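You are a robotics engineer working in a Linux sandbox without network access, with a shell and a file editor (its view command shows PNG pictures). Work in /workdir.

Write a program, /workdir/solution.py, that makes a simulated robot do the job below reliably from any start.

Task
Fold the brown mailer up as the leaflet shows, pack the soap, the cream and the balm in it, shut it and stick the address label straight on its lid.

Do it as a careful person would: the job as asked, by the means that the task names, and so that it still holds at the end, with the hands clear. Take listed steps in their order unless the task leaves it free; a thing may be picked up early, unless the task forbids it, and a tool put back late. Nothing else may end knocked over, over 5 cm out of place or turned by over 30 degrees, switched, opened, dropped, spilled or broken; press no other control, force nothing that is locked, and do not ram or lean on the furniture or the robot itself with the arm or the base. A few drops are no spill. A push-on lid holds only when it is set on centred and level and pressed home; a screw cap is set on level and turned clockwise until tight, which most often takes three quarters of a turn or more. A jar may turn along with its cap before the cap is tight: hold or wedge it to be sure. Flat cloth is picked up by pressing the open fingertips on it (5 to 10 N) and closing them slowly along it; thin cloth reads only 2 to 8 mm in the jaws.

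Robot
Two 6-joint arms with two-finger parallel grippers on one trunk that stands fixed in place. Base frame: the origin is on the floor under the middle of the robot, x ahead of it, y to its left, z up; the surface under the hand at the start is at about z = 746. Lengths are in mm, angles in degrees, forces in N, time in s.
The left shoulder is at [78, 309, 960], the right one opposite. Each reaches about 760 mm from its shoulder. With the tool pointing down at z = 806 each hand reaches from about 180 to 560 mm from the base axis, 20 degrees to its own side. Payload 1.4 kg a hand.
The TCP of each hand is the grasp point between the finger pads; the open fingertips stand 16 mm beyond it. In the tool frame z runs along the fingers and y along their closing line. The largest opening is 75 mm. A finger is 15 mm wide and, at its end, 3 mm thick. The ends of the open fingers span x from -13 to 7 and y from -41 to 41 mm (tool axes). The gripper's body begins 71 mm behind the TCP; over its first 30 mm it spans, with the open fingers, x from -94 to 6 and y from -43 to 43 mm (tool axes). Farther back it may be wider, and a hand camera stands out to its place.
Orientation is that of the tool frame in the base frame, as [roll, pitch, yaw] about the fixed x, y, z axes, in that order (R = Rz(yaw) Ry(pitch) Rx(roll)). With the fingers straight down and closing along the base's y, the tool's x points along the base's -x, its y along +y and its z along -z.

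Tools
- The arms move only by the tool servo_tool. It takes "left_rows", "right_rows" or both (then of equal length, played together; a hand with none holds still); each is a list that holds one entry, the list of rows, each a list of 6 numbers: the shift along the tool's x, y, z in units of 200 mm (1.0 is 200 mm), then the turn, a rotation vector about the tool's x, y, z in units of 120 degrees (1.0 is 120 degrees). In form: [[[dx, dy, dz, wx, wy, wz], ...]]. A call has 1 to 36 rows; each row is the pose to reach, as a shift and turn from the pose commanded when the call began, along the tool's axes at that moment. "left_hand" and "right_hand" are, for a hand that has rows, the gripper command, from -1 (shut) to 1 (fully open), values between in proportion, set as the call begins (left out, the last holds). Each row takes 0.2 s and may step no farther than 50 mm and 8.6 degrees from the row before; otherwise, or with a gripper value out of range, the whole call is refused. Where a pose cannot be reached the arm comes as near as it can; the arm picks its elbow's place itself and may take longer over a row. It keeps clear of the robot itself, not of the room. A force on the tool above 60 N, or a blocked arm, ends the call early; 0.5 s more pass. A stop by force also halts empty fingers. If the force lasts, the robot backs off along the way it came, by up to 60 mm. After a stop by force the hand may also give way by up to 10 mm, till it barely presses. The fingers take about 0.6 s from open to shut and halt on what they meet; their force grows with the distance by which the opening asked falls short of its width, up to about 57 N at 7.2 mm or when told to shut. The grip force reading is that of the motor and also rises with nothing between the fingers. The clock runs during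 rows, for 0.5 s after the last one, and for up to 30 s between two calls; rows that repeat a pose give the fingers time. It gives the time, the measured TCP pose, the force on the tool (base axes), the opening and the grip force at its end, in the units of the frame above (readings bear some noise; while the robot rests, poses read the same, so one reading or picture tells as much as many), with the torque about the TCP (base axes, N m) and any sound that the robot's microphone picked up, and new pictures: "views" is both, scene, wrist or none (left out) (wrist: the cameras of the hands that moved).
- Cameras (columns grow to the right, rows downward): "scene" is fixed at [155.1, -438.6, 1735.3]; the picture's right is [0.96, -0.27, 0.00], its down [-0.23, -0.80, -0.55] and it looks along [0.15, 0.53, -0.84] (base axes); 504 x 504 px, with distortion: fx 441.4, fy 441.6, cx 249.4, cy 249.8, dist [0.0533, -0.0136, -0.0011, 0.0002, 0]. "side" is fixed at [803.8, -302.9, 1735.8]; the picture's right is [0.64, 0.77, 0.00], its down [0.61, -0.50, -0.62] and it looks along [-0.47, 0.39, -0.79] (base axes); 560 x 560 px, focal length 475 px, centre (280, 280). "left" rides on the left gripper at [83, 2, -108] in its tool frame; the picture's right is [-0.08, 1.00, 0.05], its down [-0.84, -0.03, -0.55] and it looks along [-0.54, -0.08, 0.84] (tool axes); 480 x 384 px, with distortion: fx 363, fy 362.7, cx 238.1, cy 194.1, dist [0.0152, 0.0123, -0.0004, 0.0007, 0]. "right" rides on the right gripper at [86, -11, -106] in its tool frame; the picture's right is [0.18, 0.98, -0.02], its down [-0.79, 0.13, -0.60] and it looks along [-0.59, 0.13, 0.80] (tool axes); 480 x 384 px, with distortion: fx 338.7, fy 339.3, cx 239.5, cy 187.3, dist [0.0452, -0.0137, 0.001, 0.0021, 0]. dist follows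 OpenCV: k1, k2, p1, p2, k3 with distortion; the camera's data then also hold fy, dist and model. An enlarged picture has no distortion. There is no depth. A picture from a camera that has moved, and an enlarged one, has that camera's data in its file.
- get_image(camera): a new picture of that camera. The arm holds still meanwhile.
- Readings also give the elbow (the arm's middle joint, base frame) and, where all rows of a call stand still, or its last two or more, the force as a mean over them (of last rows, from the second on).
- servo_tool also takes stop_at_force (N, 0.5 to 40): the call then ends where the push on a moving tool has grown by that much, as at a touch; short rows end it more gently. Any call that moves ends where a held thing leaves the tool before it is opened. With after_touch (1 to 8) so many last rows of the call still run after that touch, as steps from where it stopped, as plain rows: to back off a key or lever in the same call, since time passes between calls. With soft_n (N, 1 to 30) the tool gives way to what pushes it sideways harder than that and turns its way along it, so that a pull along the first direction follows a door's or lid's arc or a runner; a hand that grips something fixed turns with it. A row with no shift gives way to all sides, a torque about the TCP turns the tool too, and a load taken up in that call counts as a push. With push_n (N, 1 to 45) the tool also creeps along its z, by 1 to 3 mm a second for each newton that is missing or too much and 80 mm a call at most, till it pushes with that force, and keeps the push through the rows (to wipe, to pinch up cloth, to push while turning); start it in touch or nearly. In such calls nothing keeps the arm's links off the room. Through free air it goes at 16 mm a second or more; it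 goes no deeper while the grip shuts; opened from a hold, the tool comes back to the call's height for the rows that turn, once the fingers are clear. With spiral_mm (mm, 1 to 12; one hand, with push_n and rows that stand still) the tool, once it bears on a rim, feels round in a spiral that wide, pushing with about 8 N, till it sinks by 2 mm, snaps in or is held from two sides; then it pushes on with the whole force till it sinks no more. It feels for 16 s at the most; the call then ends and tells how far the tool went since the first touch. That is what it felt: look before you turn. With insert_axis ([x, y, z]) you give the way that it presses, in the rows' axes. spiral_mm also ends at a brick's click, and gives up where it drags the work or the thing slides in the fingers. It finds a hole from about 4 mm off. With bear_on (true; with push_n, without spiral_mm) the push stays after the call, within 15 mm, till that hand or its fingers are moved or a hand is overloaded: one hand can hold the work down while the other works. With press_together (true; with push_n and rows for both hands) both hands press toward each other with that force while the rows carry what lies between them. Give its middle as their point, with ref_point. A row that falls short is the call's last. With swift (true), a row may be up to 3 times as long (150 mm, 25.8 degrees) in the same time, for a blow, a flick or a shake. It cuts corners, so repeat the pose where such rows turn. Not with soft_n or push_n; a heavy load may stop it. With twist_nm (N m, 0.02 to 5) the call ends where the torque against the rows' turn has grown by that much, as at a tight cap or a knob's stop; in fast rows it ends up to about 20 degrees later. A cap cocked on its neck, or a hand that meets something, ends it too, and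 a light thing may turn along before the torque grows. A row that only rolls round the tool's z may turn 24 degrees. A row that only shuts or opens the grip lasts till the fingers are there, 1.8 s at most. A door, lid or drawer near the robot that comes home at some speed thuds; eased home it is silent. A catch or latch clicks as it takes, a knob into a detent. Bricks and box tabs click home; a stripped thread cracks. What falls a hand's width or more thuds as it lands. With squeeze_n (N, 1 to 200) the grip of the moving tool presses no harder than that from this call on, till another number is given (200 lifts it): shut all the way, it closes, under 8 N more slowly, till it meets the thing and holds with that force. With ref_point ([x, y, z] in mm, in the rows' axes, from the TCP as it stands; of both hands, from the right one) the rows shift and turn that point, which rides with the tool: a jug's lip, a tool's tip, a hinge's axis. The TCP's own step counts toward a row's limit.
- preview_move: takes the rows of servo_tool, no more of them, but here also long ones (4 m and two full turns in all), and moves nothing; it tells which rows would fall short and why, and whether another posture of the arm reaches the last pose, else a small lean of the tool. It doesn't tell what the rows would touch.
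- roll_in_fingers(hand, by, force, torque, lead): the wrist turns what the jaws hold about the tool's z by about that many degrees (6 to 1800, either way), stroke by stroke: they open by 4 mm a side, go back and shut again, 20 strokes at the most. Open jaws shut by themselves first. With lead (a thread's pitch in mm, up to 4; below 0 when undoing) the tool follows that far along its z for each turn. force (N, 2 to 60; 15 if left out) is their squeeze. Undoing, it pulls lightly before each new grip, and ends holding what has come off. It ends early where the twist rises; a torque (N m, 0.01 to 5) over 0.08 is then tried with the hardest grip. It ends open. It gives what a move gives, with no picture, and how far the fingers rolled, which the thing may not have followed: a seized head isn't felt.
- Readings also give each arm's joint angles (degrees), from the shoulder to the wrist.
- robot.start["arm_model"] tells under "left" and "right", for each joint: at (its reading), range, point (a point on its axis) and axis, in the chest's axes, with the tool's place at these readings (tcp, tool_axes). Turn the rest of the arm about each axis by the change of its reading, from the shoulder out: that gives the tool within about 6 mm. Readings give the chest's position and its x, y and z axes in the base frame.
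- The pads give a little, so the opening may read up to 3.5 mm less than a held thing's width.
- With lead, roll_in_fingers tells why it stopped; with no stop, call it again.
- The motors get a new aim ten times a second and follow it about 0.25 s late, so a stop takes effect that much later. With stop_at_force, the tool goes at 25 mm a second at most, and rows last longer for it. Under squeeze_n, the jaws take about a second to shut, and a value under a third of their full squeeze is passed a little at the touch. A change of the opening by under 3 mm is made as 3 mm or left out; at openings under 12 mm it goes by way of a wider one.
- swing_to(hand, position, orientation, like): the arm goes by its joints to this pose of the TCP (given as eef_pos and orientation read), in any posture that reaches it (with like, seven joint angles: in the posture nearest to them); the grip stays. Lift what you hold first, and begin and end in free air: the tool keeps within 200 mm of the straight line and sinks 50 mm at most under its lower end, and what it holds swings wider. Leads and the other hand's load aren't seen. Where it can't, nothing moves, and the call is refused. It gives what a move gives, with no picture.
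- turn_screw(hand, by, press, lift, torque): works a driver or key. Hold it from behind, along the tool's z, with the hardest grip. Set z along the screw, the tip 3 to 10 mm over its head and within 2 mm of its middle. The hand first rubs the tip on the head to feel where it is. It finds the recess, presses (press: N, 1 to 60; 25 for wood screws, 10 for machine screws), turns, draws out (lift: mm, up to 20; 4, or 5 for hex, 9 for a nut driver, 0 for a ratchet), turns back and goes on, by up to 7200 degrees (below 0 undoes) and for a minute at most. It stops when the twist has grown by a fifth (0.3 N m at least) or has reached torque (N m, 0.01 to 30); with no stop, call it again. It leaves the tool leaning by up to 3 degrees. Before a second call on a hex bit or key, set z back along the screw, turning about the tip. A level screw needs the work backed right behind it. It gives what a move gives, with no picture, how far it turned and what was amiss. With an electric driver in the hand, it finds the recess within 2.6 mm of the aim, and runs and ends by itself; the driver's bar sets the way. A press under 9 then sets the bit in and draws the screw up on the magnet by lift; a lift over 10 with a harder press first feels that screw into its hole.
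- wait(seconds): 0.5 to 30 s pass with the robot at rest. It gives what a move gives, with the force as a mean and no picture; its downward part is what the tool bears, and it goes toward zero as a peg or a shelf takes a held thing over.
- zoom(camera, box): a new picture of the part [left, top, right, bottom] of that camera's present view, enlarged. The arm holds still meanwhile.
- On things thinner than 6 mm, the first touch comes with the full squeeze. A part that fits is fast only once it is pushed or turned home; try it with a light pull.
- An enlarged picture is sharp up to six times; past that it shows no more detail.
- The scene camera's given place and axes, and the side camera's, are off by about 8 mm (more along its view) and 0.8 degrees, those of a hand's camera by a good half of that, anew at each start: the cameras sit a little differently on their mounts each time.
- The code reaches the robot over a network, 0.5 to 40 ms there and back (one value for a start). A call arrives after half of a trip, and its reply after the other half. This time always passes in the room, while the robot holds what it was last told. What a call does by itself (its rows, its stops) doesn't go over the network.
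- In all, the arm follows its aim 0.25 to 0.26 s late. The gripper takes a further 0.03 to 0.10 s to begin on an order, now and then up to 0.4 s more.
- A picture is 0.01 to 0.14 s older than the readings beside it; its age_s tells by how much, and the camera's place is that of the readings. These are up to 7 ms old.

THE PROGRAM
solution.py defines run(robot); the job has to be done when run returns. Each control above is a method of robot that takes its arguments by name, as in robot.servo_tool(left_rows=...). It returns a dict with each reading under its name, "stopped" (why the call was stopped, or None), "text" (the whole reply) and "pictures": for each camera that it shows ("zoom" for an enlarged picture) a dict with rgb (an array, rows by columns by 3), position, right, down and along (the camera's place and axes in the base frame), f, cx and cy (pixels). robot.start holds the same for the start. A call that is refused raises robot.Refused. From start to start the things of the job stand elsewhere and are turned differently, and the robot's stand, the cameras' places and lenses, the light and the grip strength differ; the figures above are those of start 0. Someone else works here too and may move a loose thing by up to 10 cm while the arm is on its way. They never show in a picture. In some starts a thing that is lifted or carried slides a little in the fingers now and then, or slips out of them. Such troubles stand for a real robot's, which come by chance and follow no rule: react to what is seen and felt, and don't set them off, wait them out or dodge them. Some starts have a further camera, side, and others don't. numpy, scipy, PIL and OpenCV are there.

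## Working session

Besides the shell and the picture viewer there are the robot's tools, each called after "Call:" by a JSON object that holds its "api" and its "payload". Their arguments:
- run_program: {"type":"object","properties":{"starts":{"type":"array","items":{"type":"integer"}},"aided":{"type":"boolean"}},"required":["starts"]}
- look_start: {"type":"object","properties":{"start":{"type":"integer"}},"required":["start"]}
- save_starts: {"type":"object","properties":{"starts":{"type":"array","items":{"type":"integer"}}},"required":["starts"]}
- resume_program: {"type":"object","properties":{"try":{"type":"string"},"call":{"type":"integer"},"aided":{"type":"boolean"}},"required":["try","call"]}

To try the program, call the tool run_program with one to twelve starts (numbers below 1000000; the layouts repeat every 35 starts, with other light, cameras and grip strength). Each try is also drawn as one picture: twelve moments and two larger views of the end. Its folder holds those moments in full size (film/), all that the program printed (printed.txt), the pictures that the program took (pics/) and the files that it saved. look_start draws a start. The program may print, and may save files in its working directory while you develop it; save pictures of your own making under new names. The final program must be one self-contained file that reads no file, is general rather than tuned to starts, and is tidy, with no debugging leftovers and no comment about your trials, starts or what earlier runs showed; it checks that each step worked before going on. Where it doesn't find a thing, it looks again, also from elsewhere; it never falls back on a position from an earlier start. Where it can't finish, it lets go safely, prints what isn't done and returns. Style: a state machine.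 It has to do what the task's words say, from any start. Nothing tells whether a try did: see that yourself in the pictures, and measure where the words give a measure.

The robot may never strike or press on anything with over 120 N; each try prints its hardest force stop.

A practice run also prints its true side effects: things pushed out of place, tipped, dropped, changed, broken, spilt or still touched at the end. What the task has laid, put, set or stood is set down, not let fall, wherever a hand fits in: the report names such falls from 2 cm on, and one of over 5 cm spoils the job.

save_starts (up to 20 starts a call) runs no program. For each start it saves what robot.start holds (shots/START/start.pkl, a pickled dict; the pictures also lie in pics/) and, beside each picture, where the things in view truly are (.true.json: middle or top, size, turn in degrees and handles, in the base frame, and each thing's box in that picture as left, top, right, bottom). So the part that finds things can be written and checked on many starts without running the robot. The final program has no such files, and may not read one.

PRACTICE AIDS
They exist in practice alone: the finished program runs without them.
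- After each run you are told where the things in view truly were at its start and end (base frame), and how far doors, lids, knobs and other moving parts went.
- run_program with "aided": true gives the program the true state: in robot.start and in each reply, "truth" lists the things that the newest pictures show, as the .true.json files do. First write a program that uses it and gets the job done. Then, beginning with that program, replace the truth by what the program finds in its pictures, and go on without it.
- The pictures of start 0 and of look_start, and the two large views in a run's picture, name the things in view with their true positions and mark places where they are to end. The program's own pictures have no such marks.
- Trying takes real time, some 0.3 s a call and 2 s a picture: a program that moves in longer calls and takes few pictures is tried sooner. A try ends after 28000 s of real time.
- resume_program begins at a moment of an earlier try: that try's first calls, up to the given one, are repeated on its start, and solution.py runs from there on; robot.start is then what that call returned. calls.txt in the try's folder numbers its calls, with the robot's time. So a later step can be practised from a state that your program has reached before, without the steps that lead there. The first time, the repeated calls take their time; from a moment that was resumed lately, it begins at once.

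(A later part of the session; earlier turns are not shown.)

Call:
{"api": "run_program", "payload": {"starts": [117,140,206,210], "aided": true}}

```text
start 117: the program ran to its end; ended at 347 s after 211 calls; force stops 0; side effects: order cream broken; order balm broken; picture: runs/094_start117/film.png
truly, at the start (base frame, mm): brown mailer middle [456.0, -34.0, 748.0], turned -69.0 degrees; soap middle [529.0, 409.0, 762.0], turned 45.0 degrees; brown mailer inside top [459.0, -32.0, 749.0], turned -69.0 degrees; cream middle [531.0, 306.0, 761.0], turned 13.0 degrees; balm middle [562.0, 228.0, 762.0], turned 23.0 degrees; address label middle [506.0, -427.0, 822.0], turned -80.0 degrees; brown mailer front wall middle [374.0, -65.0, 748.0], turned to 0.0 degrees (shut 90.0, open 0.0); brown mailer right front ear middle [417.0, -176.0, 748.0], turned to -0.0 degrees (shut 90.0, open 0.0); brown mailer left front ear middle [332.0, 48.0, 748.0], turned to -0.0 degrees (shut 90.0, open 0.0); brown mailer right outer wall middle [501.0, -155.0, 748.0], turned to -0.0 degrees (shut 90.0, open 0.0); brown mailer right wall top middle [514.0, -188.0, 748.0], turned to 0.0 degrees (shut 90.0, open 0.0); brown mailer left outer wall middle [410.0, 88.0, 748.0], turned to -0.0 degrees (shut 90.0, open 0.0); brown mailer right inner wall middle [526.0, -220.0, 748.0], turned to 0.0 degrees (shut 90.0, open 0.0); brown mailer back wall middle [538.0, -3.0, 748.0], turned to -0.0 degrees (shut 90.0, open 0.0); brown mailer left wall top middle [397.0, 121.0, 748.0], turned to 0.0 degrees (shut 90.0, open 0.0); brown mailer right back ear middle [579.0, -115.0, 748.0], turned to 0.0 degrees (shut 90.0, open 0.0)
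truly, at the end (base frame, mm): brown mailer middle [456.0, -34.0, 748.0], turned -69.0 degrees; soap middle [529.0, 409.0, 762.0], turned 45.0 degrees; brown mailer inside top [459.0, -32.0, 749.0], turned -69.0 degrees; cream middle [532.0, 305.0, 761.0], turned 13.0 degrees; balm middle [562.0, 228.0, 762.0], turned 23.0 degrees; address label middle [506.0, -427.0, 822.0], turned -80.0 degrees; order board middle [555.0, 323.0, 749.0], turned 10.0 degrees; brown mailer left lid wing middle [580.0, 131.0, 748.0], turned to 0.0 degrees (shut 90.0, open 0.0); brown mailer left back ear middle [494.0, 109.0, 748.0], turned to 0.0 degrees (shut 90.0, open 0.0); brown mailer left inner wall middle [385.0, 153.0, 748.0], turned to 0.0 degrees (shut 90.0, open 0.0); brown mailer left wall top middle [397.0, 121.0, 748.0], turned to 0.0 degrees (shut 90.0, open 0.0); brown mailer left outer wall middle [410.0, 88.0, 748.0], turned to -0.0 degrees (shut 90.0, open 0.0); brown mailer lid middle [619.0, 28.0, 748.0], turned to -0.0 degrees (shut 90.0, open 0.0); brown mailer tuck flap middle [696.0, 57.0, 748.0], turned to -0.0 degrees (shut 90.0, open 0.0); brown mailer back wall middle [538.0, -3.0, 748.0], turned to -0.0 degrees (shut 90.0, open 0.0); brown mailer left front ear middle [332.0, 48.0, 748.0], turned to -0.0 degrees (shut 90.0, open 0.0)
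truly, parts that move: brown mailer front wall turns from 90 (shut) to 0 (open) degrees: 0 at the start, 0 to 0 on the way, 0 at the end; brown mailer right front ear turns from 90 (shut) to 0 (open) degrees: -0 at the start, -0 to -0 on the way, -0 at the end; brown mailer left front ear turns from 90 (shut) to 0 (open) degrees: -0 at the start, -0 to -0 on the way, -0 at the end; brown mailer right outer wall turns from 90 (shut) to 0 (open) degrees: -0 at the start, -0 to -0 on the way, -0 at the end; brown mailer right wall top turns from 90 (shut) to 0 (open) degrees: 0 at the start, 0 to 0 on the way, 0 at the end; brown mailer left outer wall turns from 90 (shut) to 0 (open) degrees: -0 at the start, -0 to -0 on the way, -0 at the end; brown mailer right inner wall turns from 90 (shut) to 0 (open) degrees: 0 at the start, 0 to 0 on the way, 0 at the end; brown mailer back wall turns from 90 (shut) to 0 (open) degrees: -0 at the start, -0 to -0 on the way, -0 at the end

start 140: the program ran to its end; ended at 355 s after 214 calls; force stops 0; side effects: order cream broken; order balm broken; picture: runs/094_start140/film.png
truly, at the start (base frame, mm): brown mailer middle [387.0, 97.0, 747.0], turned -80.0 degrees; soap middle [457.0, 540.0, 761.0], turned -94.0 degrees; brown mailer inside top [391.0, 98.0, 748.0], turned -80.0 degrees; cream middle [343.0, 519.0, 761.0], turned -121.0 degrees; balm middle [268.0, 531.0, 761.0], turned -90.0 degrees; address label middle [344.0, -276.0, 821.0], turned -88.0 degrees; label feeder middle [370.0, -275.0, 783.0], turned -88.0 degrees; brown mailer left inner wall middle [351.0, 293.0, 747.0], turned to 0.0 degrees (shut 90.0, open 0.0); brown mailer left wall top middle [357.0, 260.0, 747.0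], turned to 0.0 degrees (shut 90.0, open 0.0); teal t-shirt middle [353.0, -516.0, 782.0], its own corners (two of the hem, then the upper outer ends) [[357.0, -595.0, 747.0], [341.0, -522.0, 747.0], [442.0, -460.0, 747.0], [274.0, -575.0, 747.0]], the middle of its top edge [360.0, -431.0, 750.0], 19% lying open; brown mailer left outer wall middle [364.0, 225.0, 747.0], turned to -0.0 degrees (shut 90.0, open 0.0); brown mailer left front ear middle [280.0, 200.0, 747.0], turned to -0.0 degrees (shut 90.0, open 0.0); brown mailer left back ear middle [451.0, 231.0, 747.0], turned to 0.0 degrees (shut 90.0, open 0.0); order board middle [351.0, 542.0, 749.0], turned -92.0 degrees; washcloth middle [559.0, -463.0, 767.0], its own corners [[551.0, -512.0, 748.0], [616.0, -420.0, 748.0], [523.0, -445.0, 785.0], [470.0, -539.0, 748.0]], 28% lying open; brown mailer left lid wing middle [539.0, 237.0, 747.0], turned to 0.0 degrees (shut 90.0, open 0.0)
truly, at the end (base frame, mm): brown mailer middle [387.0, 97.0, 747.0], turned -80.0 degrees; soap middle [457.0, 540.0, 761.0], turned -94.0 degrees; brown mailer inside top [391.0, 98.0, 748.0], turned -80.0 degrees; cream middle [342.0, 519.0, 761.0], turned -121.0 degrees; balm middle [268.0, 529.0, 761.0], turned -90.0 degrees; address label middle [344.0, -276.0, 821.0], turned -88.0 degrees; order board middle [351.0, 542.0, 749.0], turned -92.0 degrees; brown mailer left inner wall middle [351.0, 293.0, 747.0], turned to 0.0 degrees (shut 90.0, open 0.0); teal t-shirt middle [353.0, -516.0, 782.0], its own corners (two of the hem, then the upper outer ends) [[357.0, -595.0, 747.0], [341.0, -522.0, 747.0], [442.0, -460.0, 747.0], [274.0, -575.0, 747.0]], the middle of its top edge [360.0, -431.0, 750.0], 19% lying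 open; brown mailer left wall top middle [357.0, 260.0, 747.0], turned to 0.0 degrees (shut 90.0, open 0.0); label feeder middle [370.0, -275.0, 783.0], turned -88.0 degrees; brown mailer left outer wall middle [364.0, 225.0, 747.0], turned to -0.0 degrees (shut 90.0, open 0.0); brown mailer left back ear middle [451.0, 231.0, 747.0], turned to 0.0 degrees (shut 90.0, open 0.0); brown mailer left front ear middle [280.0, 200.0, 747.0], turned to -0.0 degrees (shut 90.0, open 0.0); brown mailer left lid wing middle [539.0, 237.0, 747.0], turned to 0.0 degrees (shut 90.0, open 0.0); washcloth middle [559.0, -463.0, 767.0], its own corners [[551.0, -512.0, 748.0], [616.0, -420.0, 748.0], [523.0, -445.0, 785.0], [470.0, -539.0, 748.0]], 28% lying open
truly, parts that move: brown mailer left inner wall turns from 90 (shut) to 0 (open) degrees: 0 at the start, 0 to 0 on the way, 0 at the end; brown mailer left wall top turns from 90 (shut) to 0 (open) degrees: 0 at the start, 0 to 0 on the way, 0 at the end; brown mailer left outer wall turns from 90 (shut) to 0 (open) degrees: -0 at the start, -0 to -0 on the way, -0 at the end; brown mailer left front ear turns from 90 (shut) to 0 (open) degrees: -0 at the start, -0 to -0 on the way, -0 at the end; brown mailer left back ear turns from 90 (shut) to 0 (open) degrees: 0 at the start, 0 to 0 on the way, 0 at the end; brown mailer left lid wing turns from 90 (shut) to 0 (open) degrees: 0 at the start, 0 to 0 on the way, 0 at the end; brown mailer right inner wall turns from 90 (shut) to 0 (open) degrees: 0 at the start, 0 to 0 on the way, 0 at the end; brown mailer right outer wall turns from 90 (shut) to 0 (open) degrees: -0 at the start, -0 to -0 on the way, -0 at the end

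start 206: the program ran to its end; ended at 348 s after 213 calls; force stops 0; side effects: order cream broken; order balm broken; picture: runs/094_start206/film.png
truly, at the start (base frame, mm): brown mailer middle [376.0, -38.0, 746.0], turned -91.0 degrees; soap middle [579.0, 367.0, 759.0], turned -118.0 degrees; brown mailer inside top [380.0, -38.0, 747.0], turned -91.0 degrees; cream middle [484.0, 358.0, 760.0], turned 49.0 degrees; balm middle [420.0, 368.0, 759.0], turned -140.0 degrees; address label middle [374.0, -398.0, 819.0], turned -81.0 degrees; brown mailer front wall middle [289.0, -37.0, 746.0], turned to 0.0 degrees (shut 90.0, open 0.0); brown mailer right front ear middle [288.0, -157.0, 746.0], turned to -0.0 degrees (shut 90.0, open 0.0); brown mailer right outer wall middle [375.0, -168.0, 746.0], turned to -0.0 degrees (shut 90.0, open 0.0); brown mailer left front ear middle [291.0, 83.0, 746.0], turned to -0.0 degrees (shut 90.0, open 0.0); brown mailer right wall top middle [374.0, -203.0, 746.0], turned to 0.0 degrees (shut 90.0, open 0.0); brown mailer right inner wall middle [374.0, -237.0, 746.0], turned to 0.0 degrees (shut 90.0, open 0.0); brown mailer back wall middle [465.0, -39.0, 746.0], turned to -0.0 degrees (shut 90.0, open 0.0); brown mailer left outer wall middle [378.0, 92.0, 746.0], turned to -0.0 degrees (shut 90.0, open 0.0); brown mailer right back ear middle [462.0, -159.0, 746.0], turned to 0.0 degrees (shut 90.0, open 0.0); brown mailer left wall top middle [378.0, 127.0, 746.0], turned to 0.0 degrees (shut 90.0, open 0.0)
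truly, at the end (base frame, mm): brown mailer middle [376.0, -38.0, 746.0], turned -91.0 degrees; soap middle [579.0, 367.0, 759.0], turned -118.0 degrees; brown mailer inside top [380.0, -38.0, 747.0], turned -91.0 degrees; cream middle [484.0, 358.0, 760.0], turned 49.0 degrees; balm middle [421.0, 368.0, 759.0], turned -139.0 degrees; address label middle [374.0, -398.0, 819.0], turned -81.0 degrees; order board middle [484.0, 379.0, 747.0], turned -88.0 degrees; brown mailer left inner wall middle [379.0, 161.0, 746.0], turned to 0.0 degrees (shut 90.0, open 0.0); label feeder middle [399.0, -394.0, 782.0], turned -81.0 degrees; brown mailer left wall top middle [378.0, 127.0, 746.0], turned to 0.0 degrees (shut 90.0, open 0.0); teal t-shirt middle [297.0, -599.0, 781.0], its own corners (two of the hem, then the upper outer ends) [[291.0, -678.0, 746.0], [284.0, -605.0, 746.0], [393.0, -556.0, 745.0], [210.0, -647.0, 745.0]], the middle of its top edge [315.0, -516.0, 749.0], 19% lying open; brown mailer left back ear middle [464.0, 81.0, 746.0], turned to 0.0 degrees (shut 90.0, open 0.0); brown mailer left outer wall middle [378.0, 92.0, 746.0], turned to -0.0 degrees (shut 90.0, open 0.0); brown mailer left lid wing middle [553.0, 70.0, 746.0], turned to 0.0 degrees (shut 90.0, open 0.0); brown mailer right inner wall middle [374.0, -237.0, 746.0], turned to 0.0 degrees (shut 90.0, open 0.0); brown mailer left front ear middle [291.0, 83.0, 746.0], turned to -0.0 degrees (shut 90.0, open 0.0)
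truly, parts that move: brown mailer front wall turns from 90 (shut) to 0 (open) degrees: 0 at the start, 0 to 0 on the way, 0 at the end; brown mailer right front ear turns from 90 (shut) to 0 (open) degrees: -0 at the start, -0 to -0 on the way, -0 at the end; brown mailer right outer wall turns from 90 (shut) to 0 (open) degrees: -0 at the start, -0 to -0 on the way, -0 at the end; brown mailer left front ear turns from 90 (shut) to 0 (open) degrees: -0 at the start, -0 to -0 on the way, -0 at the end; brown mailer right wall top turns from 90 (shut) to 0 (open) degrees: 0 at the start, 0 to 0 on the way, 0 at the end; brown mailer right inner wall turns from 90 (shut) to 0 (open) degrees: 0 at the start, 0 to 0 on the way, 0 at the end; brown mailer back wall turns from 90 (shut) to 0 (open) degrees: -0 at the start, -0 to -0 on the way, -0 at the end; brown mailer left outer wall turns from 90 (shut) to 0 (open) degrees: -0 at the start, -0 to -0 on the way, -0 at the end

start 210: the program ran to its end; ended at 359 s after 221 calls; force stops 0; side effects: order cream broken; order balm broken; picture: runs/094_start210/film.png
truly, at the start (base frame, mm): brown mailer middle [387.0, 97.0, 747.0], turned -80.0 degrees; soap middle [457.0, 540.0, 761.0], turned -94.0 degrees; brown mailer inside top [391.0, 98.0, 748.0], turned -80.0 degrees; cream middle [343.0, 519.0, 761.0], turned -121.0 degrees; balm middle [268.0, 531.0, 761.0], turned -90.0 degrees; address label middle [344.0, -276.0, 821.0], turned -88.0 degrees; label feeder middle [370.0, -275.0, 783.0], turned -88.0 degrees; teal t-shirt middle [353.0, -516.0, 782.0], its own corners (two of the hem, then the upper outer ends) [[357.0, -595.0, 747.0], [341.0, -522.0, 747.0], [442.0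, -460.0, 747.0], [274.0, -575.0, 747.0]], the middle of its top edge [360.0, -431.0, 750.0], 19% lying open; brown mailer left inner wall middle [351.0, 293.0, 747.0], turned to 0.0 degrees (shut 90.0, open 0.0); brown mailer left wall top middle [357.0, 260.0, 747.0], turned to 0.0 degrees (shut 90.0, open 0.0); brown mailer left front ear middle [280.0, 200.0, 747.0], turned to -0.0 degrees (shut 90.0, open 0.0); brown mailer left outer wall middle [364.0, 225.0, 747.0], turned to -0.0 degrees (shut 90.0, open 0.0); washcloth middle [559.0, -463.0, 767.0], its own corners [[551.0, -512.0, 748.0], [616.0, -420.0, 748.0], [523.0, -445.0, 785.0], [470.0, -539.0, 748.0]], 28% lying open; brown mailer left back ear middle [451.0, 231.0, 747.0], turned to 0.0 degrees (shut 90.0, open 0.0); brown mailer right inner wall middle [422.0, -98.0, 747.0], turned to 0.0 degrees (shut 90.0, open 0.0); order board middle [351.0, 542.0, 749.0], turned -92.0 degrees
truly, at the end (base frame, mm): brown mailer middle [387.0, 97.0, 747.0], turned -80.0 degrees; soap middle [457.0, 540.0, 761.0], turned -94.0 degrees; brown mailer inside top [391.0, 98.0, 748.0], turned -80.0 degrees; cream middle [343.0, 519.0, 761.0], turned -121.0 degrees; balm middle [269.0, 533.0, 761.0], turned -89.0 degrees; address label middle [344.0, -276.0, 821.0], turned -88.0 degrees; order board middle [351.0, 542.0, 749.0], turned -92.0 degrees; left drawer of the table middle [328.0, 381.0, 651.0], slid to 40.7 (shut 0.0, open 310.0); brown mailer left inner wall middle [351.0, 293.0, 747.0], turned to 0.0 degrees (shut 90.0, open 0.0); teal t-shirt middle [353.0, -516.0, 782.0], its own corners (two of the hem, then the upper outer ends) [[357.0, -595.0, 747.0], [341.0, -522.0, 747.0], [442.0, -460.0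, 747.0], [274.0, -575.0, 747.0]], the middle of its top edge [360.0, -431.0, 750.0], 19% lying open; brown mailer left wall top middle [357.0, 260.0, 747.0], turned to 0.0 degrees (shut 90.0, open 0.0); label feeder middle [370.0, -275.0, 783.0], turned -88.0 degrees; brown mailer left outer wall middle [364.0, 225.0, 747.0], turned to -0.0 degrees (shut 90.0, open 0.0); brown mailer left back ear middle [451.0, 231.0, 747.0], turned to 0.0 degrees (shut 90.0, open 0.0); brown mailer left front ear middle [280.0, 200.0, 747.0], turned to -0.0 degrees (shut 90.0, open 0.0); brown mailer left lid wing middle [539.0, 237.0, 747.0], turned to 0.0 degrees (shut 90.0, open 0.0)
truly, parts that move: brown mailer left inner wall turns from 90 (shut) to 0 (open) degrees: 0 at the start, 0 to 0 on the way, 0 at the end; brown mailer left wall top turns from 90 (shut) to 0 (open) degrees: 0 at the start, 0 to 0 on the way, 0 at the end; brown mailer left front ear turns from 90 (shut) to 0 (open) degrees: -0 at the start, -0 to -0 on the way, -0 at the end; brown mailer left outer wall turns from 90 (shut) to 0 (open) degrees: -0 at the start, -0 to -0 on the way, -0 at the end; brown mailer left back ear turns from 90 (shut) to 0 (open) degrees: 0 at the start, 0 to 0 on the way, 0 at the end; brown mailer right inner wall turns from 90 (shut) to 0 (open) degrees: 0 at the start, 0 to 0 on the way, 0 at the end; left drawer of the table slides from 0 (shut) to 310 (open) mm: 40.7 at the start, 40.7 to 40.7 on the way, 40.7 at the end; brown mailer right front ear turns from 90 (shut) to 0 (open) degrees: -0 at the start, -0 to -0 on the way, -0 at the end
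```

```bash
cd /workdir && for d in runs/094_*; do echo $d; grep -E "limit|then shut" $d/notes.txt | cut -c1-330; done
```

```text
runs/094_start117
[116 180s] balm limit w 22.8 22.4/6 22.4/5 21.4/8 21.9/3 21.8/4 21.2/9 21.8/2 20.7/10 20.9/7 20.9/6 21.9/0 21.2/2 20.7/7 21.8/0 21.8/0 21.8/0 21.2/3 22.3/0
[140 221s] balm then shut 20.2/11>20.1/4 21.9/0>19.9/5 20.9/0>19.2/6crack 21.2/0>19.2/6 21.2/0>18.5/3 20.6/0>17.9/4 21.8/0>17.0/4 19.0/0>16.5/4
[184 300s] cream limit w 30.9 30.6/3 29.6/5 29.9/3 29.1/6 28.2/6 30.3/0 29.6/2 29.6/0 28.4/5 28.4/6 29.6/1 29.6/0 29.6/0 29.1/2 29.9/0 29.9/0 29.9/0 29.9/0
[208 343s] cream then shut 29.9/0>28.1/6 30.1/0>27.4/7 27.9/3>27.9/3 28.7/0>20.7/0crack 29.8/0>21.1/3 27.4/0>18.4/5 27.5/0>17.9/4 29.9/0>17.7/4
runs/094_start140
[118 187s] balm limit w 22.0 22.1/4 21.9/6 22.1/3 21.4/4 21.2/6 20.0/0crack 19.1/0 21.2/0 21.2/0 19.1/0 21.2/0 20.2/0 19.3/0 21.4/0 21.4/0 20.2/0 18.6/0 18.6/0
[142 229s] balm then shut 18.6/0>16.8/7 20.7/0>16.8/7 19.8/0>16.8/6 20.7/0>16.8/7 18.2/0>16.8/6 19.8/0>16.8/5 20.7/0>16.8/6 20.7/0>16.8/7
[187 310s] cream limit w 28.3 28.1/4 26.2/0crack 27.1/0 25.3/0 26.5/0 26.5/0 27.4/0 27.6/0 26.5/0 25.5/0 24.8/0 24.8/0 24.8/0 26.9/0 24.8/0 24.8/0 26.9/0 24.8/0
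[211 351s] cream then shut 24.8/0>23.0/7 26.9/0>23.2/3 26.2/0>23.0/5 26.0/0>23.0/6 27.1/0>23.0/6 26.9/0>23.5/2 26.5/0>23.0/4 27.1/0>23.0/7
runs/094_start206
[117 180s] balm limit w 23.1 23.2/4 22.9/5 21.5/2 22.6/0 21.6/0 21.6/0 21.6/0 21.7/0 22.7/0 22.7/0 21.7/0 20.9/6 21.8/0 22.0/0 22.0/0 21.0/6 22.0/0 21.4/2
[141 221s] balm then shut 21.1/4>21.1/4 21.4/1>19.4/4crack 19.8/1>19.2/5 22.2/0>19.1/5 22.1/0>19.1/5 21.1/0>18.6/4 21.6/0>18.2/6 22.3/0>17.9/6
[186 301s] cream limit w 31.7 31.1/4 30.4/10 30.4/9 30.4/9 31.0/4 30.1/0crack 30.1/0 31.2/0 31.2/0 30.2/0 30.2/0 31.2/0 31.2/0 30.4/0 30.4/0 28.3/0 30.4/0 28.3/0
[210 344s] cream then shut 28.3/0>24.7/7 30.8/0>25.2/3 30.2/0>24.7/8 30.7/0>25.2/2 30.2/0>24.7/8 29.8/0>24.8/6 29.8/0>24.7/7 29.8/0>24.8/6
runs/094_start210
[125 194s] balm limit w 22.0 21.8/5 21.8/5 20.2/1 19.9/3 20.2/2 20.3/1 21.3/0 20.3/0 20.3/0 19.9/2 20.2/1 20.2/1 21.3/0 19.8/6 19.8/5 20.7/0 20.7/0 20.7/0
[149 233s] balm then shut 19.8/5>19.8/6 20.7/0>19.1/8 19.2/5>19.2/5 19.2/5>19.2/5 19.2/6>19.2/5 19.2/6>19.2/5 19.2/6>19.2/6 20.3/0>18.5/4crack
[194 313s] cream limit w 28.4 27.6/6 26.4/0crack 27.6/0 25.5/0 27.6/0 27.8/0 27.9/0 27.0/0 25.1/0 25.1/0 27.4/0 26.4/0 25.5/0 26.5/0 27.6/0 25.9/0 26.9/0 25.4/0
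[218 355s] cream then shut 25.4/0>21.1/6 27.0/0>21.6/2 26.7/0>21.4/3 27.6/0>21.3/4 27.3/0>21.2/5 27.2/0>21.1/7 26.0/0>21.2/5 26.3/0>21.1/6
```

```bash
cd /workdir && python3 - <<'E'
import glob,re,sys,pickle,numpy as np
sys.path.insert(0,'tools')
from data import *
R=[]
for d in sorted(glob.glob('/workdir/runs/0[89][0-39]_*')):
    try: t=open(d+'/notes.txt').read()
    except: continue
    if 'gripped cream' not in t: continue
    S={}
    L=pickle.load(open(d+'/log.pkl','rb'))
    for e in L:
        for x in e['reply'].get('truth',[]): S.setdefault(x['name'],x.get('size'))
    for l in t.split('\n'):
        m=re.search(r'^\[(\d+).*gripped (cream|balm) l at \[(.*?)\] err \[(.*?)\].* w ([\d.]+)',l)
        if m and float(m[5])>5:
            s=S[m[2]]; tw=s[0]/{'cream':3.259,'balm':3.198}[m[2]]
            i=[k for k,e in enumerate(L) if e['n']==int(m[1])][0]
            a,b=L[i-1]['reply'],L[i]['reply']
            ta,tb=([x for x in r.get('truth',[]) if x['name']==m[2]] for r in (a,b))
            mv=(np.linalg.norm(np.subtract(tb[0]['centre'],ta[0]['centre'])),tb[0]['yaw']-ta[0]['yaw']) if ta and tb else (np.nan,np.nan)
            R.append((tw-b['left_grip_width'],d[-3:],m[2],a['left_grip_width'],a['left_grip_width']-tw,b['clock']-a['clock'],b['left_grip_force'],*mv,float(m[3].split()[2]),b['left_contact_force'][2]))
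for r in sorted(R,reverse=True)[:44]: print('dent %.1f %s %-5s start %.1f gap %.1f dt %.2f g %.1f moved %.1f turn %.0f z %.1f Fz %.1f'%r)
E
sed -n 1,25p exp/squeeze.py
```

```text
dent 3.7 206 balm  start 42.2 gap 18.7 dt 3.80 g 5.2 moved 1.0 turn 0 z 10.9 Fz 0.2
dent 3.6 179 cream start 46.4 gap 16.6 dt 3.50 g 5.9 moved 1.4 turn 0 z 10.4 Fz 1.9
dent 3.2 210 balm  start 41.1 gap 18.9 dt 3.90 g 3.3 moved 3.2 turn 0 z 9.9 Fz -0.8
dent 3.2 188 balm  start 41.4 gap 19.2 dt 3.70 g 3.8 moved 1.4 turn -1 z 10.5 Fz 0.6
dent 2.9 219 balm  start 41.7 gap 19.5 dt 3.70 g 6.0 moved 3.2 turn 0 z 10.5 Fz 1.5
dent 2.8 194 balm  start 41.6 gap 19.4 dt 3.70 g 3.4 moved 2.2 turn 0 z 12.0 Fz 0.7
dent 2.3 184 cream start 46.7 gap 16.0 dt 3.50 g 6.2 moved 3.2 turn 0 z 9.2 Fz 1.6
dent 2.0 185 cream start 46.2 gap 17.7 dt 7.20 g 6.0 moved 3.2 turn 0 z 25.2 Fz 11.7
dent 1.3 194 cream start 46.4 gap 16.3 dt 3.50 g 7.4 moved 2.0 turn 0 z 9.6 Fz -0.2
dent 1.1 216 cream start 48.5 gap 16.3 dt 3.50 g 4.8 moved 1.4 turn -1 z 11.0 Fz 0.5
dent 1.1 218 cream start 45.5 gap 16.3 dt 3.50 g 7.4 moved 0.0 turn 0 z 11.6 Fz 0.6
dent 1.0 210 cream start 46.0 gap 17.2 dt 3.50 g 4.9 moved 1.4 turn 0 z 9.4 Fz 0.1
dent 1.0 211 cream start 48.3 gap 17.3 dt 3.60 g 4.3 moved 1.7 turn 0 z 9.4 Fz 0.7
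dent 1.0 219 cream start 47.9 gap 17.2 dt 3.60 g 4.8 moved 1.0 turn 0 z 11.6 Fz 0.0
dent 1.0 214 cream start 47.2 gap 17.4 dt 3.50 g 3.4 moved 1.0 turn 0 z 8.9 Fz 0.2
dent 0.9 217 cream start 45.4 gap 17.2 dt 3.50 g 5.2 moved 1.0 turn 0 z 9.9 Fz 2.6
dent 0.9 204 cream start 45.1 gap 16.9 dt 3.50 g 5.0 moved 1.4 turn 0 z 9.7 Fz 1.6
dent 0.9 192 cream start 48.4 gap 17.1 dt 3.60 g 6.7 moved 0.0 turn 1 z 10.6 Fz 0.4
dent 0.8 211 balm  start 40.1 gap 19.5 dt 3.70 g 3.8 moved 2.2 turn 1 z 10.1 Fz 0.1
dent 0.8 204 balm  start 40.0 gap 17.2 dt 3.60 g 5.1 moved 5.4 turn 2 z 8.4 Fz 0.4
dent 0.8 217 balm  start 41.1 gap 18.9 dt 3.70 g 5.2 moved 1.4 turn 0 z 9.5 Fz 1.3
dent 0.8 188 cream start 48.6 gap 17.6 dt 3.50 g 4.3 moved 1.0 turn 0 z 10.1 Fz 0.7
dent 0.8 200 cream start 47.3 gap 16.6 dt 3.60 g 5.9 moved 2.2 turn 0 z 10.3 Fz 1.7
dent 0.8 212 cream start 47.5 gap 17.4 dt 3.60 g 4.9 moved 2.0 turn 1 z 10.8 Fz 0.4
dent 0.8 190 cream start 46.5 gap 17.3 dt 3.60 g 5.2 moved 0.0 turn 0 z 11.0 Fz 0.2
dent 0.7 181 cream start 50.0 gap 17.8 dt 3.50 g 4.4 moved 2.4 turn 0 z 8.5 Fz -0.1
dent 0.7 196 cream start 45.2 gap 17.6 dt 3.50 g 4.6 moved 1.0 turn -1 z 11.5 Fz 0.1
dent 0.7 206 cream start 49.6 gap 17.7 dt 3.50 g 3.0 moved 1.4 turn 0 z 10.2 Fz 0.4
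dent 0.7 184 balm  start 41.5 gap 19.3 dt 3.70 g 5.3 moved 3.2 turn -1 z 11.1 Fz 0.4
dent 0.7 190 balm  start 42.1 gap 18.3 dt 3.70 g 7.1 moved 0.0 turn 0 z 9.1 Fz 0.4
dent 0.7 197 cream start 45.1 gap 15.6 dt 3.50 g 7.7 moved 2.2 turn 0 z 10.8 Fz 1.3
dent 0.7 208 cream start 45.4 gap 16.2 dt 3.50 g 6.4 moved 0.0 turn 0 z 9.6 Fz -0.8
dent 0.6 185 cream start 45.6 gap 17.1 dt 3.50 g 7.0 moved 1.0 turn 1 z 9.7 Fz -0.3
dent 0.6 182 cream start 45.3 gap 17.1 dt 3.60 g 7.4 moved 1.0 turn -1 z 8.6 Fz 2.1
dent 0.6 193 cream start 48.9 gap 17.6 dt 3.60 g 4.1 moved 0.0 turn 0 z 11.4 Fz 1.7
dent 0.6 180 cream start 49.0 gap 18.3 dt 3.70 g 7.2 moved 3.2 turn 0 z 11.3 Fz 1.7
dent 0.6 216 balm  start 38.9 gap 17.6 dt 3.70 g 4.9 moved 2.2 turn -1 z 12.1 Fz 0.9
dent 0.6 218 balm  start 40.0 gap 19.0 dt 3.70 g 4.2 moved 0.0 turn 0 z 12.6 Fz 0.8
dent 0.5 192 balm  start 41.2 gap 18.7 dt 3.80 g 7.5 moved 1.4 turn 1 z 10.1 Fz 0.2
dent 0.5 207 cream start 47.8 gap 18.0 dt 3.50 g 2.9 moved 1.0 turn 0 z 10.2 Fz 1.0
dent 0.5 181 balm  start 39.9 gap 18.6 dt 3.70 g 7.3 moved 0.0 turn 0 z 8.4 Fz 1.1
dent 0.5 179 balm  start 38.9 gap 17.9 dt 3.50 g 3.0 moved 2.2 turn 1 z 6.2 Fz 0.1
dent 0.5 183 cream start 47.9 gap 18.7 dt 3.60 g 5.6 moved 2.0 turn 0 z 10.0 Fz 0.5
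dent 0.4 207 balm  start 37.9 gap 17.6 dt 3.70 g 6.9 moved 3.2 turn 0 z 10.5 Fz 1.3
def main(robot):
    job=revive(Job,robot); arm=job.arms['left']; plain=job.rig.grip
    class Stop_(Exception): pass
    def grip(hand,width,rows=3,**o):
        if o.get('squeeze_n')!=GENTLE: return plain(hand,width,rows,**o)
        w0=arm.opening; R=lambda:'%.1f/%.0f%s'%(arm.opening,DEV['log'][-1]['reply']['left_grip_force'],DEV['log'][-1]['reply'].get('heard',''))
        out=[]
        for i in range(5): plain(hand,0,1,squeeze_n=6); out.append(R())
        plain(hand,0,3,squeeze_n=10); out.append(R()); note('course',w0,*out)
        for f,n in ((4,14),(7,14),(10,7)):
            out=[]
            for i in range(7):
                plain(hand,w0-i,3,squeeze_n=200); plain(hand,0,n,squeeze_n=f); out.append(R())
            note('squeeze',f,*out)
        plain(hand,w0,3,squeeze_n=200); job.lift_off(hand,50); raise Stop_()
    job.rig.grip=grip
    for name in ('cream','balm'):
        job.find_cartons([name],job.around(job.obstacles[name],260))
        try: job.pick(name)
        except Stop_: pass
```

```bash
cd /workdir && python3 - <<'E'
s=open('exp/squeeze3.py').read()
i=s.index("        for i in range(18):"); j=s.index("        plain(hand,w0,3")
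s=s[:i]+'''        w+=.3*(DEV['nm']=='cream'); off={'cream':.6,'balm':.3}[DEV['nm']]; note(DEV['nm'],'w %.1f'%w)
        for name,gaps in (('good',[17.7,14.7,11.7,20.7]*5),('bad',[19.1,16.1,13.1]*3)):
            out=[]
            for g in gaps:
                aim=w+g
                for k in range(4):
                    plain(hand,aim,2,squeeze_n=200); miss=arm.opening-w-g
                    if abs(miss)<0.45: break
                    if k<3: plain(hand,aim+5,1); aim-=0.5*miss
                a=arm.opening-w; plain(hand,0,7,squeeze_n=4); out.append('%.1f:%.1f%s'%(a,w-off-arm.opening,job.rig.heard)+'*'*k); job.rig.heard=''
                w=min(w,arm.opening+off+0.1)
            note(DEV['nm'],name,*out)
'''+s[j:]
open('exp/squeeze3.py','w').write(s)
E
python3 tools/build.py exp/squeeze3.py && OMP_NUM_THREADS=1 timeout 200 python3 tools/mock.py 12 2>&1 | tail -3 | cut -c1-200
```

```text
[143 216s] !! {'sound': 'click, click'}
[145 219s] wall 2 cpu 3 mem 129
```

Call:
{"api": "run_program", "payload": {"starts": [117,206,210], "aided": true}}

```text
start 117: the program ran to its end; ended at 280 s after 179 calls; force stops 0; side effects: order cream broken; picture: runs/095_start117/film.png
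truly, at the start (base frame, mm): brown mailer middle [456.0, -34.0, 748.0], turned -69.0 degrees; soap middle [529.0, 409.0, 762.0], turned 45.0 degrees; brown mailer inside top [459.0, -32.0, 749.0], turned -69.0 degrees; cream middle [531.0, 306.0, 761.0], turned 13.0 degrees; balm middle [562.0, 228.0, 762.0], turned 23.0 degrees; address label middle [506.0, -427.0, 822.0], turned -80.0 degrees; brown mailer front wall middle [374.0, -65.0, 748.0], turned to 0.0 degrees (shut 90.0, open 0.0); brown mailer right front ear middle [417.0, -176.0, 748.0], turned to -0.0 degrees (shut 90.0, open 0.0); brown mailer left front ear middle [332.0, 48.0, 748.0], turned to -0.0 degrees (shut 90.0, open 0.0); brown mailer right outer wall middle [501.0, -155.0, 748.0], turned to -0.0 degrees (shut 90.0, open 0.0); brown mailer right wall top middle [514.0, -188.0, 748.0], turned to 0.0 degrees (shut 90.0, open 0.0); brown mailer left outer wall middle [410.0, 88.0, 748.0], turned to -0.0 degrees (shut 90.0, open 0.0); brown mailer right inner wall middle [526.0, -220.0, 748.0], turned to 0.0 degrees (shut 90.0, open 0.0); brown mailer back wall middle [538.0, -3.0, 748.0], turned to -0.0 degrees (shut 90.0, open 0.0); brown mailer left wall top middle [397.0, 121.0, 748.0], turned to 0.0 degrees (shut 90.0, open 0.0); brown mailer right back ear middle [579.0, -115.0, 748.0], turned to 0.0 degrees (shut 90.0, open 0.0)
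truly, at the end (base frame, mm): brown mailer middle [456.0, -34.0, 748.0], turned -69.0 degrees; soap middle [529.0, 409.0, 762.0], turned 45.0 degrees; brown mailer inside top [459.0, -32.0, 749.0], turned -69.0 degrees; cream middle [532.0, 305.0, 761.0], turned 13.0 degrees; balm middle [590.0, 282.0, 762.0], turned 23.0 degrees; address label middle [506.0, -427.0, 822.0], turned -80.0 degrees; order board middle [555.0, 323.0, 749.0], turned 10.0 degrees; brown mailer left lid wing middle [580.0, 131.0, 748.0], turned to 0.0 degrees (shut 90.0, open 0.0); brown mailer left back ear middle [494.0, 109.0, 748.0], turned to 0.0 degrees (shut 90.0, open 0.0); brown mailer left inner wall middle [385.0, 153.0, 748.0], turned to 0.0 degrees (shut 90.0, open 0.0); brown mailer left wall top middle [397.0, 121.0, 748.0], turned to 0.0 degrees (shut 90.0, open 0.0); brown mailer left outer wall middle [410.0, 88.0, 748.0], turned to -0.0 degrees (shut 90.0, open 0.0); brown mailer lid middle [619.0, 28.0, 748.0], turned to -0.0 degrees (shut 90.0, open 0.0); brown mailer tuck flap middle [696.0, 57.0, 748.0], turned to -0.0 degrees (shut 90.0, open 0.0); brown mailer back wall middle [538.0, -3.0, 748.0], turned to -0.0 degrees (shut 90.0, open 0.0); brown mailer left front ear middle [332.0, 48.0, 748.0], turned to -0.0 degrees (shut 90.0, open 0.0)
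truly, parts that move: brown mailer front wall turns from 90 (shut) to 0 (open) degrees: 0 at the start, 0 to 0 on the way, 0 at the end; brown mailer right front ear turns from 90 (shut) to 0 (open) degrees: -0 at the start, -0 to -0 on the way, -0 at the end; brown mailer left front ear turns from 90 (shut) to 0 (open) degrees: -0 at the start, -0 to -0 on the way, -0 at the end; brown mailer right outer wall turns from 90 (shut) to 0 (open) degrees: -0 at the start, -0 to -0 on the way, -0 at the end; brown mailer right wall top turns from 90 (shut) to 0 (open) degrees: 0 at the start, 0 to 0 on the way, 0 at the end; brown mailer left outer wall turns from 90 (shut) to 0 (open) degrees: -0 at the start, -0 to -0 on the way, -0 at the end; brown mailer right inner wall turns from 90 (shut) to 0 (open) degrees: 0 at the start, 0 to 0 on the way, 0 at the end; brown mailer back wall turns from 90 (shut) to 0 (open) degrees: -0 at the start, -0 to -0 on the way, -0 at the end

start 206: the program ran to its end; ended at 415 s after 251 calls; force stops 0; side effects: order cream broken; order balm broken; picture: runs/095_start206/film.png
truly, at the start (base frame, mm): brown mailer middle [376.0, -38.0, 746.0], turned -91.0 degrees; soap middle [579.0, 367.0, 759.0], turned -118.0 degrees; brown mailer inside top [380.0, -38.0, 747.0], turned -91.0 degrees; cream middle [484.0, 358.0, 760.0], turned 49.0 degrees; balm middle [420.0, 368.0, 759.0], turned -140.0 degrees; address label middle [374.0, -398.0, 819.0], turned -81.0 degrees; brown mailer front wall middle [289.0, -37.0, 746.0], turned to 0.0 degrees (shut 90.0, open 0.0); brown mailer right front ear middle [288.0, -157.0, 746.0], turned to -0.0 degrees (shut 90.0, open 0.0); brown mailer right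 outer wall middle [375.0, -168.0, 746.0], turned to -0.0 degrees (shut 90.0, open 0.0); brown mailer left front ear middle [291.0, 83.0, 746.0], turned to -0.0 degrees (shut 90.0, open 0.0); brown mailer right wall top middle [374.0, -203.0, 746.0], turned to 0.0 degrees (shut 90.0, open 0.0); brown mailer right inner wall middle [374.0, -237.0, 746.0], turned to 0.0 degrees (shut 90.0, open 0.0); brown mailer back wall middle [465.0, -39.0, 746.0], turned to -0.0 degrees (shut 90.0, open 0.0); brown mailer left outer wall middle [378.0, 92.0, 746.0], turned to -0.0 degrees (shut 90.0, open 0.0); brown mailer right back ear middle [462.0, -159.0, 746.0], turned to 0.0 degrees (shut 90.0, open 0.0); brown mailer left wall top middle [378.0, 127.0, 746.0], turned to 0.0 degrees (shut 90.0, open 0.0)
truly, at the end (base frame, mm): brown mailer middle [376.0, -38.0, 746.0], turned -91.0 degrees; soap middle [580.0, 366.0, 759.0], turned -118.0 degrees; brown mailer inside top [380.0, -38.0, 747.0], turned -91.0 degrees; cream middle [484.0, 360.0, 760.0], turned 49.0 degrees; balm middle [420.0, 367.0, 759.0], turned -139.0 degrees; address label middle [374.0, -398.0, 819.0], turned -81.0 degrees; order board middle [487.0, 377.0, 747.0], turned -87.0 degrees; brown mailer left inner wall middle [379.0, 161.0, 746.0], turned to 0.0 degrees (shut 90.0, open 0.0); label feeder middle [399.0, -394.0, 782.0], turned -81.0 degrees; brown mailer left wall top middle [378.0, 127.0, 746.0], turned to 0.0 degrees (shut 90.0, open 0.0); teal t-shirt middle [297.0, -599.0, 781.0], its own corners (two of the hem, then the upper outer ends) [[291.0, -678.0, 746.0], [284.0, -605.0, 746.0], [393.0, -556.0, 745.0], [210.0, -647.0, 745.0]], the middle of its top edge [315.0, -516.0,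 749.0], 19% lying open; brown mailer left back ear middle [464.0, 81.0, 746.0], turned to 0.0 degrees (shut 90.0, open 0.0); brown mailer left outer wall middle [378.0, 92.0, 746.0], turned to -0.0 degrees (shut 90.0, open 0.0); brown mailer left lid wing middle [553.0, 70.0, 746.0], turned to 0.0 degrees (shut 90.0, open 0.0); brown mailer right inner wall middle [374.0, -237.0, 746.0], turned to 0.0 degrees (shut 90.0, open 0.0); brown mailer left front ear middle [291.0, 83.0, 746.0], turned to -0.0 degrees (shut 90.0, open 0.0)
truly, parts that move: brown mailer front wall turns from 90 (shut) to 0 (open) degrees: 0 at the start, 0 to 0 on the way, 0 at the end; brown mailer right front ear turns from 90 (shut) to 0 (open) degrees: -0 at the start, -0 to -0 on the way, -0 at the end; brown mailer right outer wall turns from 90 (shut) to 0 (open) degrees: -0 at the start, -0 to -0 on the way, -0 at the end; brown mailer left front ear turns from 90 (shut) to 0 (open) degrees: -0 at the start, -0 to -0 on the way, -0 at the end; brown mailer right wall top turns from 90 (shut) to 0 (open) degrees: 0 at the start, 0 to 0 on the way, 0 at the end; brown mailer right inner wall turns from 90 (shut) to 0 (open) degrees: 0 at the start, 0 to 0 on the way, 0 at the end; brown mailer back wall turns from 90 (shut) to 0 (open) degrees: -0 at the start, -0 to -0 on the way, -0 at the end; brown mailer left outer wall turns from 90 (shut) to 0 (open) degrees: -0 at the start, -0 to -0 on the way, -0 at the end

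start 210: the program ran to its end; ended at 449 s after 273 calls; force stops 0; side effects: order cream broken; order balm broken; picture: runs/095_start210/film.png
truly, at the start (base frame, mm): brown mailer middle [387.0, 97.0, 747.0], turned -80.0 degrees; soap middle [457.0, 540.0, 761.0], turned -94.0 degrees; brown mailer inside top [391.0, 98.0, 748.0], turned -80.0 degrees; cream middle [343.0, 519.0, 761.0], turned -121.0 degrees; balm middle [268.0, 531.0, 761.0], turned -90.0 degrees; address label middle [344.0, -276.0, 821.0], turned -88.0 degrees; label feeder middle [370.0, -275.0, 783.0], turned -88.0 degrees; teal t-shirt middle [353.0, -516.0, 782.0], its own corners (two of the hem, then the upper outer ends) [[357.0, -595.0, 747.0], [341.0, -522.0, 747.0], [442.0, -460.0, 747.0], [274.0, -575.0, 747.0]], the middle of its top edge [360.0, -431.0, 750.0], 19% lying open; brown mailer left inner wall middle [351.0, 293.0, 747.0], turned to 0.0 degrees (shut 90.0, open 0.0); brown mailer left wall top middle [357.0, 260.0, 747.0], turned to 0.0 degrees (shut 90.0, open 0.0); brown mailer left front ear middle [280.0, 200.0, 747.0], turned to -0.0 degrees (shut 90.0, open 0.0); brown mailer left outer wall middle [364.0, 225.0, 747.0], turned to -0.0 degrees (shut 90.0, open 0.0); washcloth middle [559.0, -463.0, 767.0], its own corners [[551.0, -512.0, 748.0], [616.0, -420.0, 748.0], [523.0, -445.0, 785.0], [470.0, -539.0, 748.0]], 28% lying open; brown mailer left back ear middle [451.0, 231.0, 747.0], turned to 0.0 degrees (shut 90.0, open 0.0); brown mailer right inner wall middle [422.0, -98.0, 747.0], turned to 0.0 degrees (shut 90.0, open 0.0); order board middle [351.0, 542.0, 749.0], turned -92.0 degrees
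truly, at the end (base frame, mm): brown mailer middle [387.0, 97.0, 747.0], turned -80.0 degrees; soap middle [457.0, 540.0, 761.0], turned -94.0 degrees; brown mailer inside top [391.0, 98.0, 748.0], turned -80.0 degrees; cream middle [341.0, 520.0, 761.0], turned -121.0 degrees; balm middle [265.0, 531.0, 761.0], turned -90.0 degrees; address label middle [344.0, -276.0, 821.0], turned -88.0 degrees; order board middle [351.0, 542.0, 749.0], turned -92.0 degrees; left drawer of the table middle [328.0, 381.0, 651.0], slid to 40.7 (shut 0.0, open 310.0); brown mailer left inner wall middle [351.0, 293.0, 747.0], turned to 0.0 degrees (shut 90.0, open 0.0); teal t-shirt middle [353.0, -516.0, 782.0], its own corners (two of the hem, then the upper outer ends) [[357.0, -595.0, 747.0], [341.0, -522.0, 747.0], [442.0, -460.0, 747.0], [274.0, -575.0, 747.0]], the middle of its top edge [360.0, -431.0, 750.0], 19% lying open; brown mailer left wall top middle [357.0, 260.0, 747.0], turned to 0.0 degrees (shut 90.0, open 0.0); label feeder middle [370.0, -275.0, 783.0], turned -88.0 degrees; brown mailer left outer wall middle [364.0, 225.0, 747.0], turned to -0.0 degrees (shut 90.0, open 0.0); brown mailer left back ear middle [451.0, 231.0, 747.0], turned to 0.0 degrees (shut 90.0, open 0.0); brown mailer left front ear middle [280.0, 200.0, 747.0], turned to -0.0 degrees (shut 90.0, open 0.0); brown mailer left lid wing middle [539.0, 237.0, 747.0], turned to 0.0 degrees (shut 90.0, open 0.0)
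truly, parts that move: brown mailer left inner wall turns from 90 (shut) to 0 (open) degrees: 0 at the start, 0 to 0 on the way, 0 at the end; brown mailer left wall top turns from 90 (shut) to 0 (open) degrees: 0 at the start, 0 to 0 on the way, 0 at the end; brown mailer left front ear turns from 90 (shut) to 0 (open) degrees: -0 at the start, -0 to -0 on the way, -0 at the end; brown mailer left outer wall turns from 90 (shut) to 0 (open) degrees: -0 at the start, -0 to -0 on the way, -0 at the end; brown mailer left back ear turns from 90 (shut) to 0 (open) degrees: 0 at the start, 0 to 0 on the way, 0 at the end; brown mailer right inner wall turns from 90 (shut) to 0 (open) degrees: 0 at the start, 0 to 0 on the way, 0 at the end; left drawer of the table slides from 0 (shut) to 310 (open) mm: 40.7 at the start, 40.7 to 40.7 on the way, 40.7 at the end; brown mailer right front ear turns from 90 (shut) to 0 (open) degrees: -0 at the start, -0 to -0 on the way, -0 at the end
```

```bash
cd /workdir && for d in runs/095_*; do echo $d; grep -E "(cream|balm) (good|bad|w )" $d/notes.txt | cut -c1-330; done
```

```text
runs/095_start117
[88 125s] cream w 31.3
[158 238s] cream good 18.2:1.1*** 15.3:1.1*** 11.3:-0.5 20.9:1.2 17.4:-0.6 14.1:0.1*** 12.3:-0.5*** 20.8:1.1crack 17.3:-0.6 15.0:0.8 11.4:-0.5 20.9:-0.3 17.7:7.5 14.4:0.1 11.3:0.1 20.3:0.6 17.3:1.2 14.3:0.1 12.3:0.9*** 20.4:-0.6
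[176 276s] cream bad 18.8:0.1 16.3:0.1 13.2:0.3 19.4:-0.1 16.5:0.4 13.4:0.6 19.3:0.1 16.3:0.1 13.2:0.1
runs/095_start206
[80 113s] balm w 23.1
[122 198s] balm good 17.3:-0.4* 15.1:3.0crack 11.6:0.1 20.6:0.8 17.6:0.2 14.6:0.1 11.6:0.6 20.6:0.2 17.6:0.5 14.6:0.3 11.6:0.4 20.6:0.2 17.6:0.3 14.6:0.1 11.6:0.1 20.6:0.3 17.6:0.2 14.6:0.0 11.7:0.2 20.6:0.1
[176 270s] balm bad 18.6:0.1*** 15.6:0.2*** 12.7:0.1* 18.7:0.1* 15.7:0.2* 13.6:0.1*** 19.6:0.0*** 15.8:0.1 13.6:0.1***
[184 283s] cream w 32.0
[230 373s] cream good 17.6:0.3** 14.3:3.6crack 11.3:-0.4 20.8:0.5 17.3:0.3 14.3:-0.4 11.8:0.5 20.3:0.5 17.3:0.1 14.3:0.1 11.3:-0.3* 20.7:0.4 17.3:-0.3 14.7:-0.2 11.6:0.4 20.3:0.3 17.3:-0.5 14.9:0.2 11.3:0.0 20.4:0.1
[248 411s] cream bad 19.4:0.0 16.4:0.0 13.4:0.0 19.4:0.0 16.4:0.0 13.4:0.0 19.4:0.0 16.4:0.0 13.4:0.2
runs/095_start210
[90 131s] balm w 22.1
[132 217s] balm good 17.5:0.1* 14.6:2.9 11.6:0.1 20.6:0.9crack 17.6:0.8 14.6:0.1 11.6:0.2 20.7:0.5 17.5:0.2 14.7:0.1 11.7:0.5 20.6:0.4 17.6:0.1 14.6:0.1 11.6:0.3 20.6:0.3 17.6:0.1 14.6:0.1 11.6:0.1 20.6:0.3
[186 290s] balm bad 19.6:0.0*** 15.7:0.3 13.7:0.1*** 19.7:0.1*** 15.8:0.1 13.5:0.2 18.6:0.2*** 16.6:0.1*** 13.6:0.1***
[194 303s] cream w 28.7
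[252 406s] cream good 17.4:3.7crack 14.4:0.1 11.4:-0.5 20.9:-0.2 17.5:0.8 15.2:0.7*** 11.4:0.6 20.3:0.5 17.3:0.3 14.4:0.1 11.4:0.1 20.3:0.3 17.4:-0.5 14.9:0.2 11.3:0.1 21.3:0.1*** 18.3:0.4*** 14.4:-0.5 12.0:-0.2 20.5:0.1
[270 445s] cream bad 19.2:0.1 16.4:-0.1 13.5:0.1 19.2:0.1 16.3:0.3 13.3:0.2 19.3:0.1 16.3:0.0 13.4:-0.1
```

```bash
cd /workdir && python3 - <<'E'
s=open('exp/squeeze3.py').read()
i=s.index("        for name,gaps in"); j=s.index("        plain(hand,w0,3")
s=s[:i]+'''        low=shifted(arm.goal,-4*EZ); home=arm.goal
        for g in (14.6,19.0,16.3,17.4,15.4,13.5,18.2,12.6):
            job.rig.play({hand:[home]*2},{hand:w+g},squeeze_n=200)
            job.shove(hand,[low]*4,[-k*EZ for k in (2,8,14,14)],30)
            a=arm.opening-w; job.rig.play({hand:[low]*7},{hand:0},{hand:[-14*EZ]},squeeze_n=4); b=R()+' F%.0f'%arm.force[2]
            job.shove(hand,[low,low,home],[-k*EZ for k in (7,0,0)],30)
            out.append('%.1f:'%a+b+'>'+R())
        note(DEV['nm'],'good',*out)
'''+s[j:]
open('exp/squeeze3.py','w').write(s)
E
python3 tools/build.py exp/squeeze3.py && OMP_NUM_THREADS=1 timeout 200 python3 tools/mock.py 12 2>&1 | tail -3 | cut -c1-200
```

```text
[91 135s] !! {'sound': 'click, click'}
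[93 137s] wall 1 cpu 2 mem 129
```

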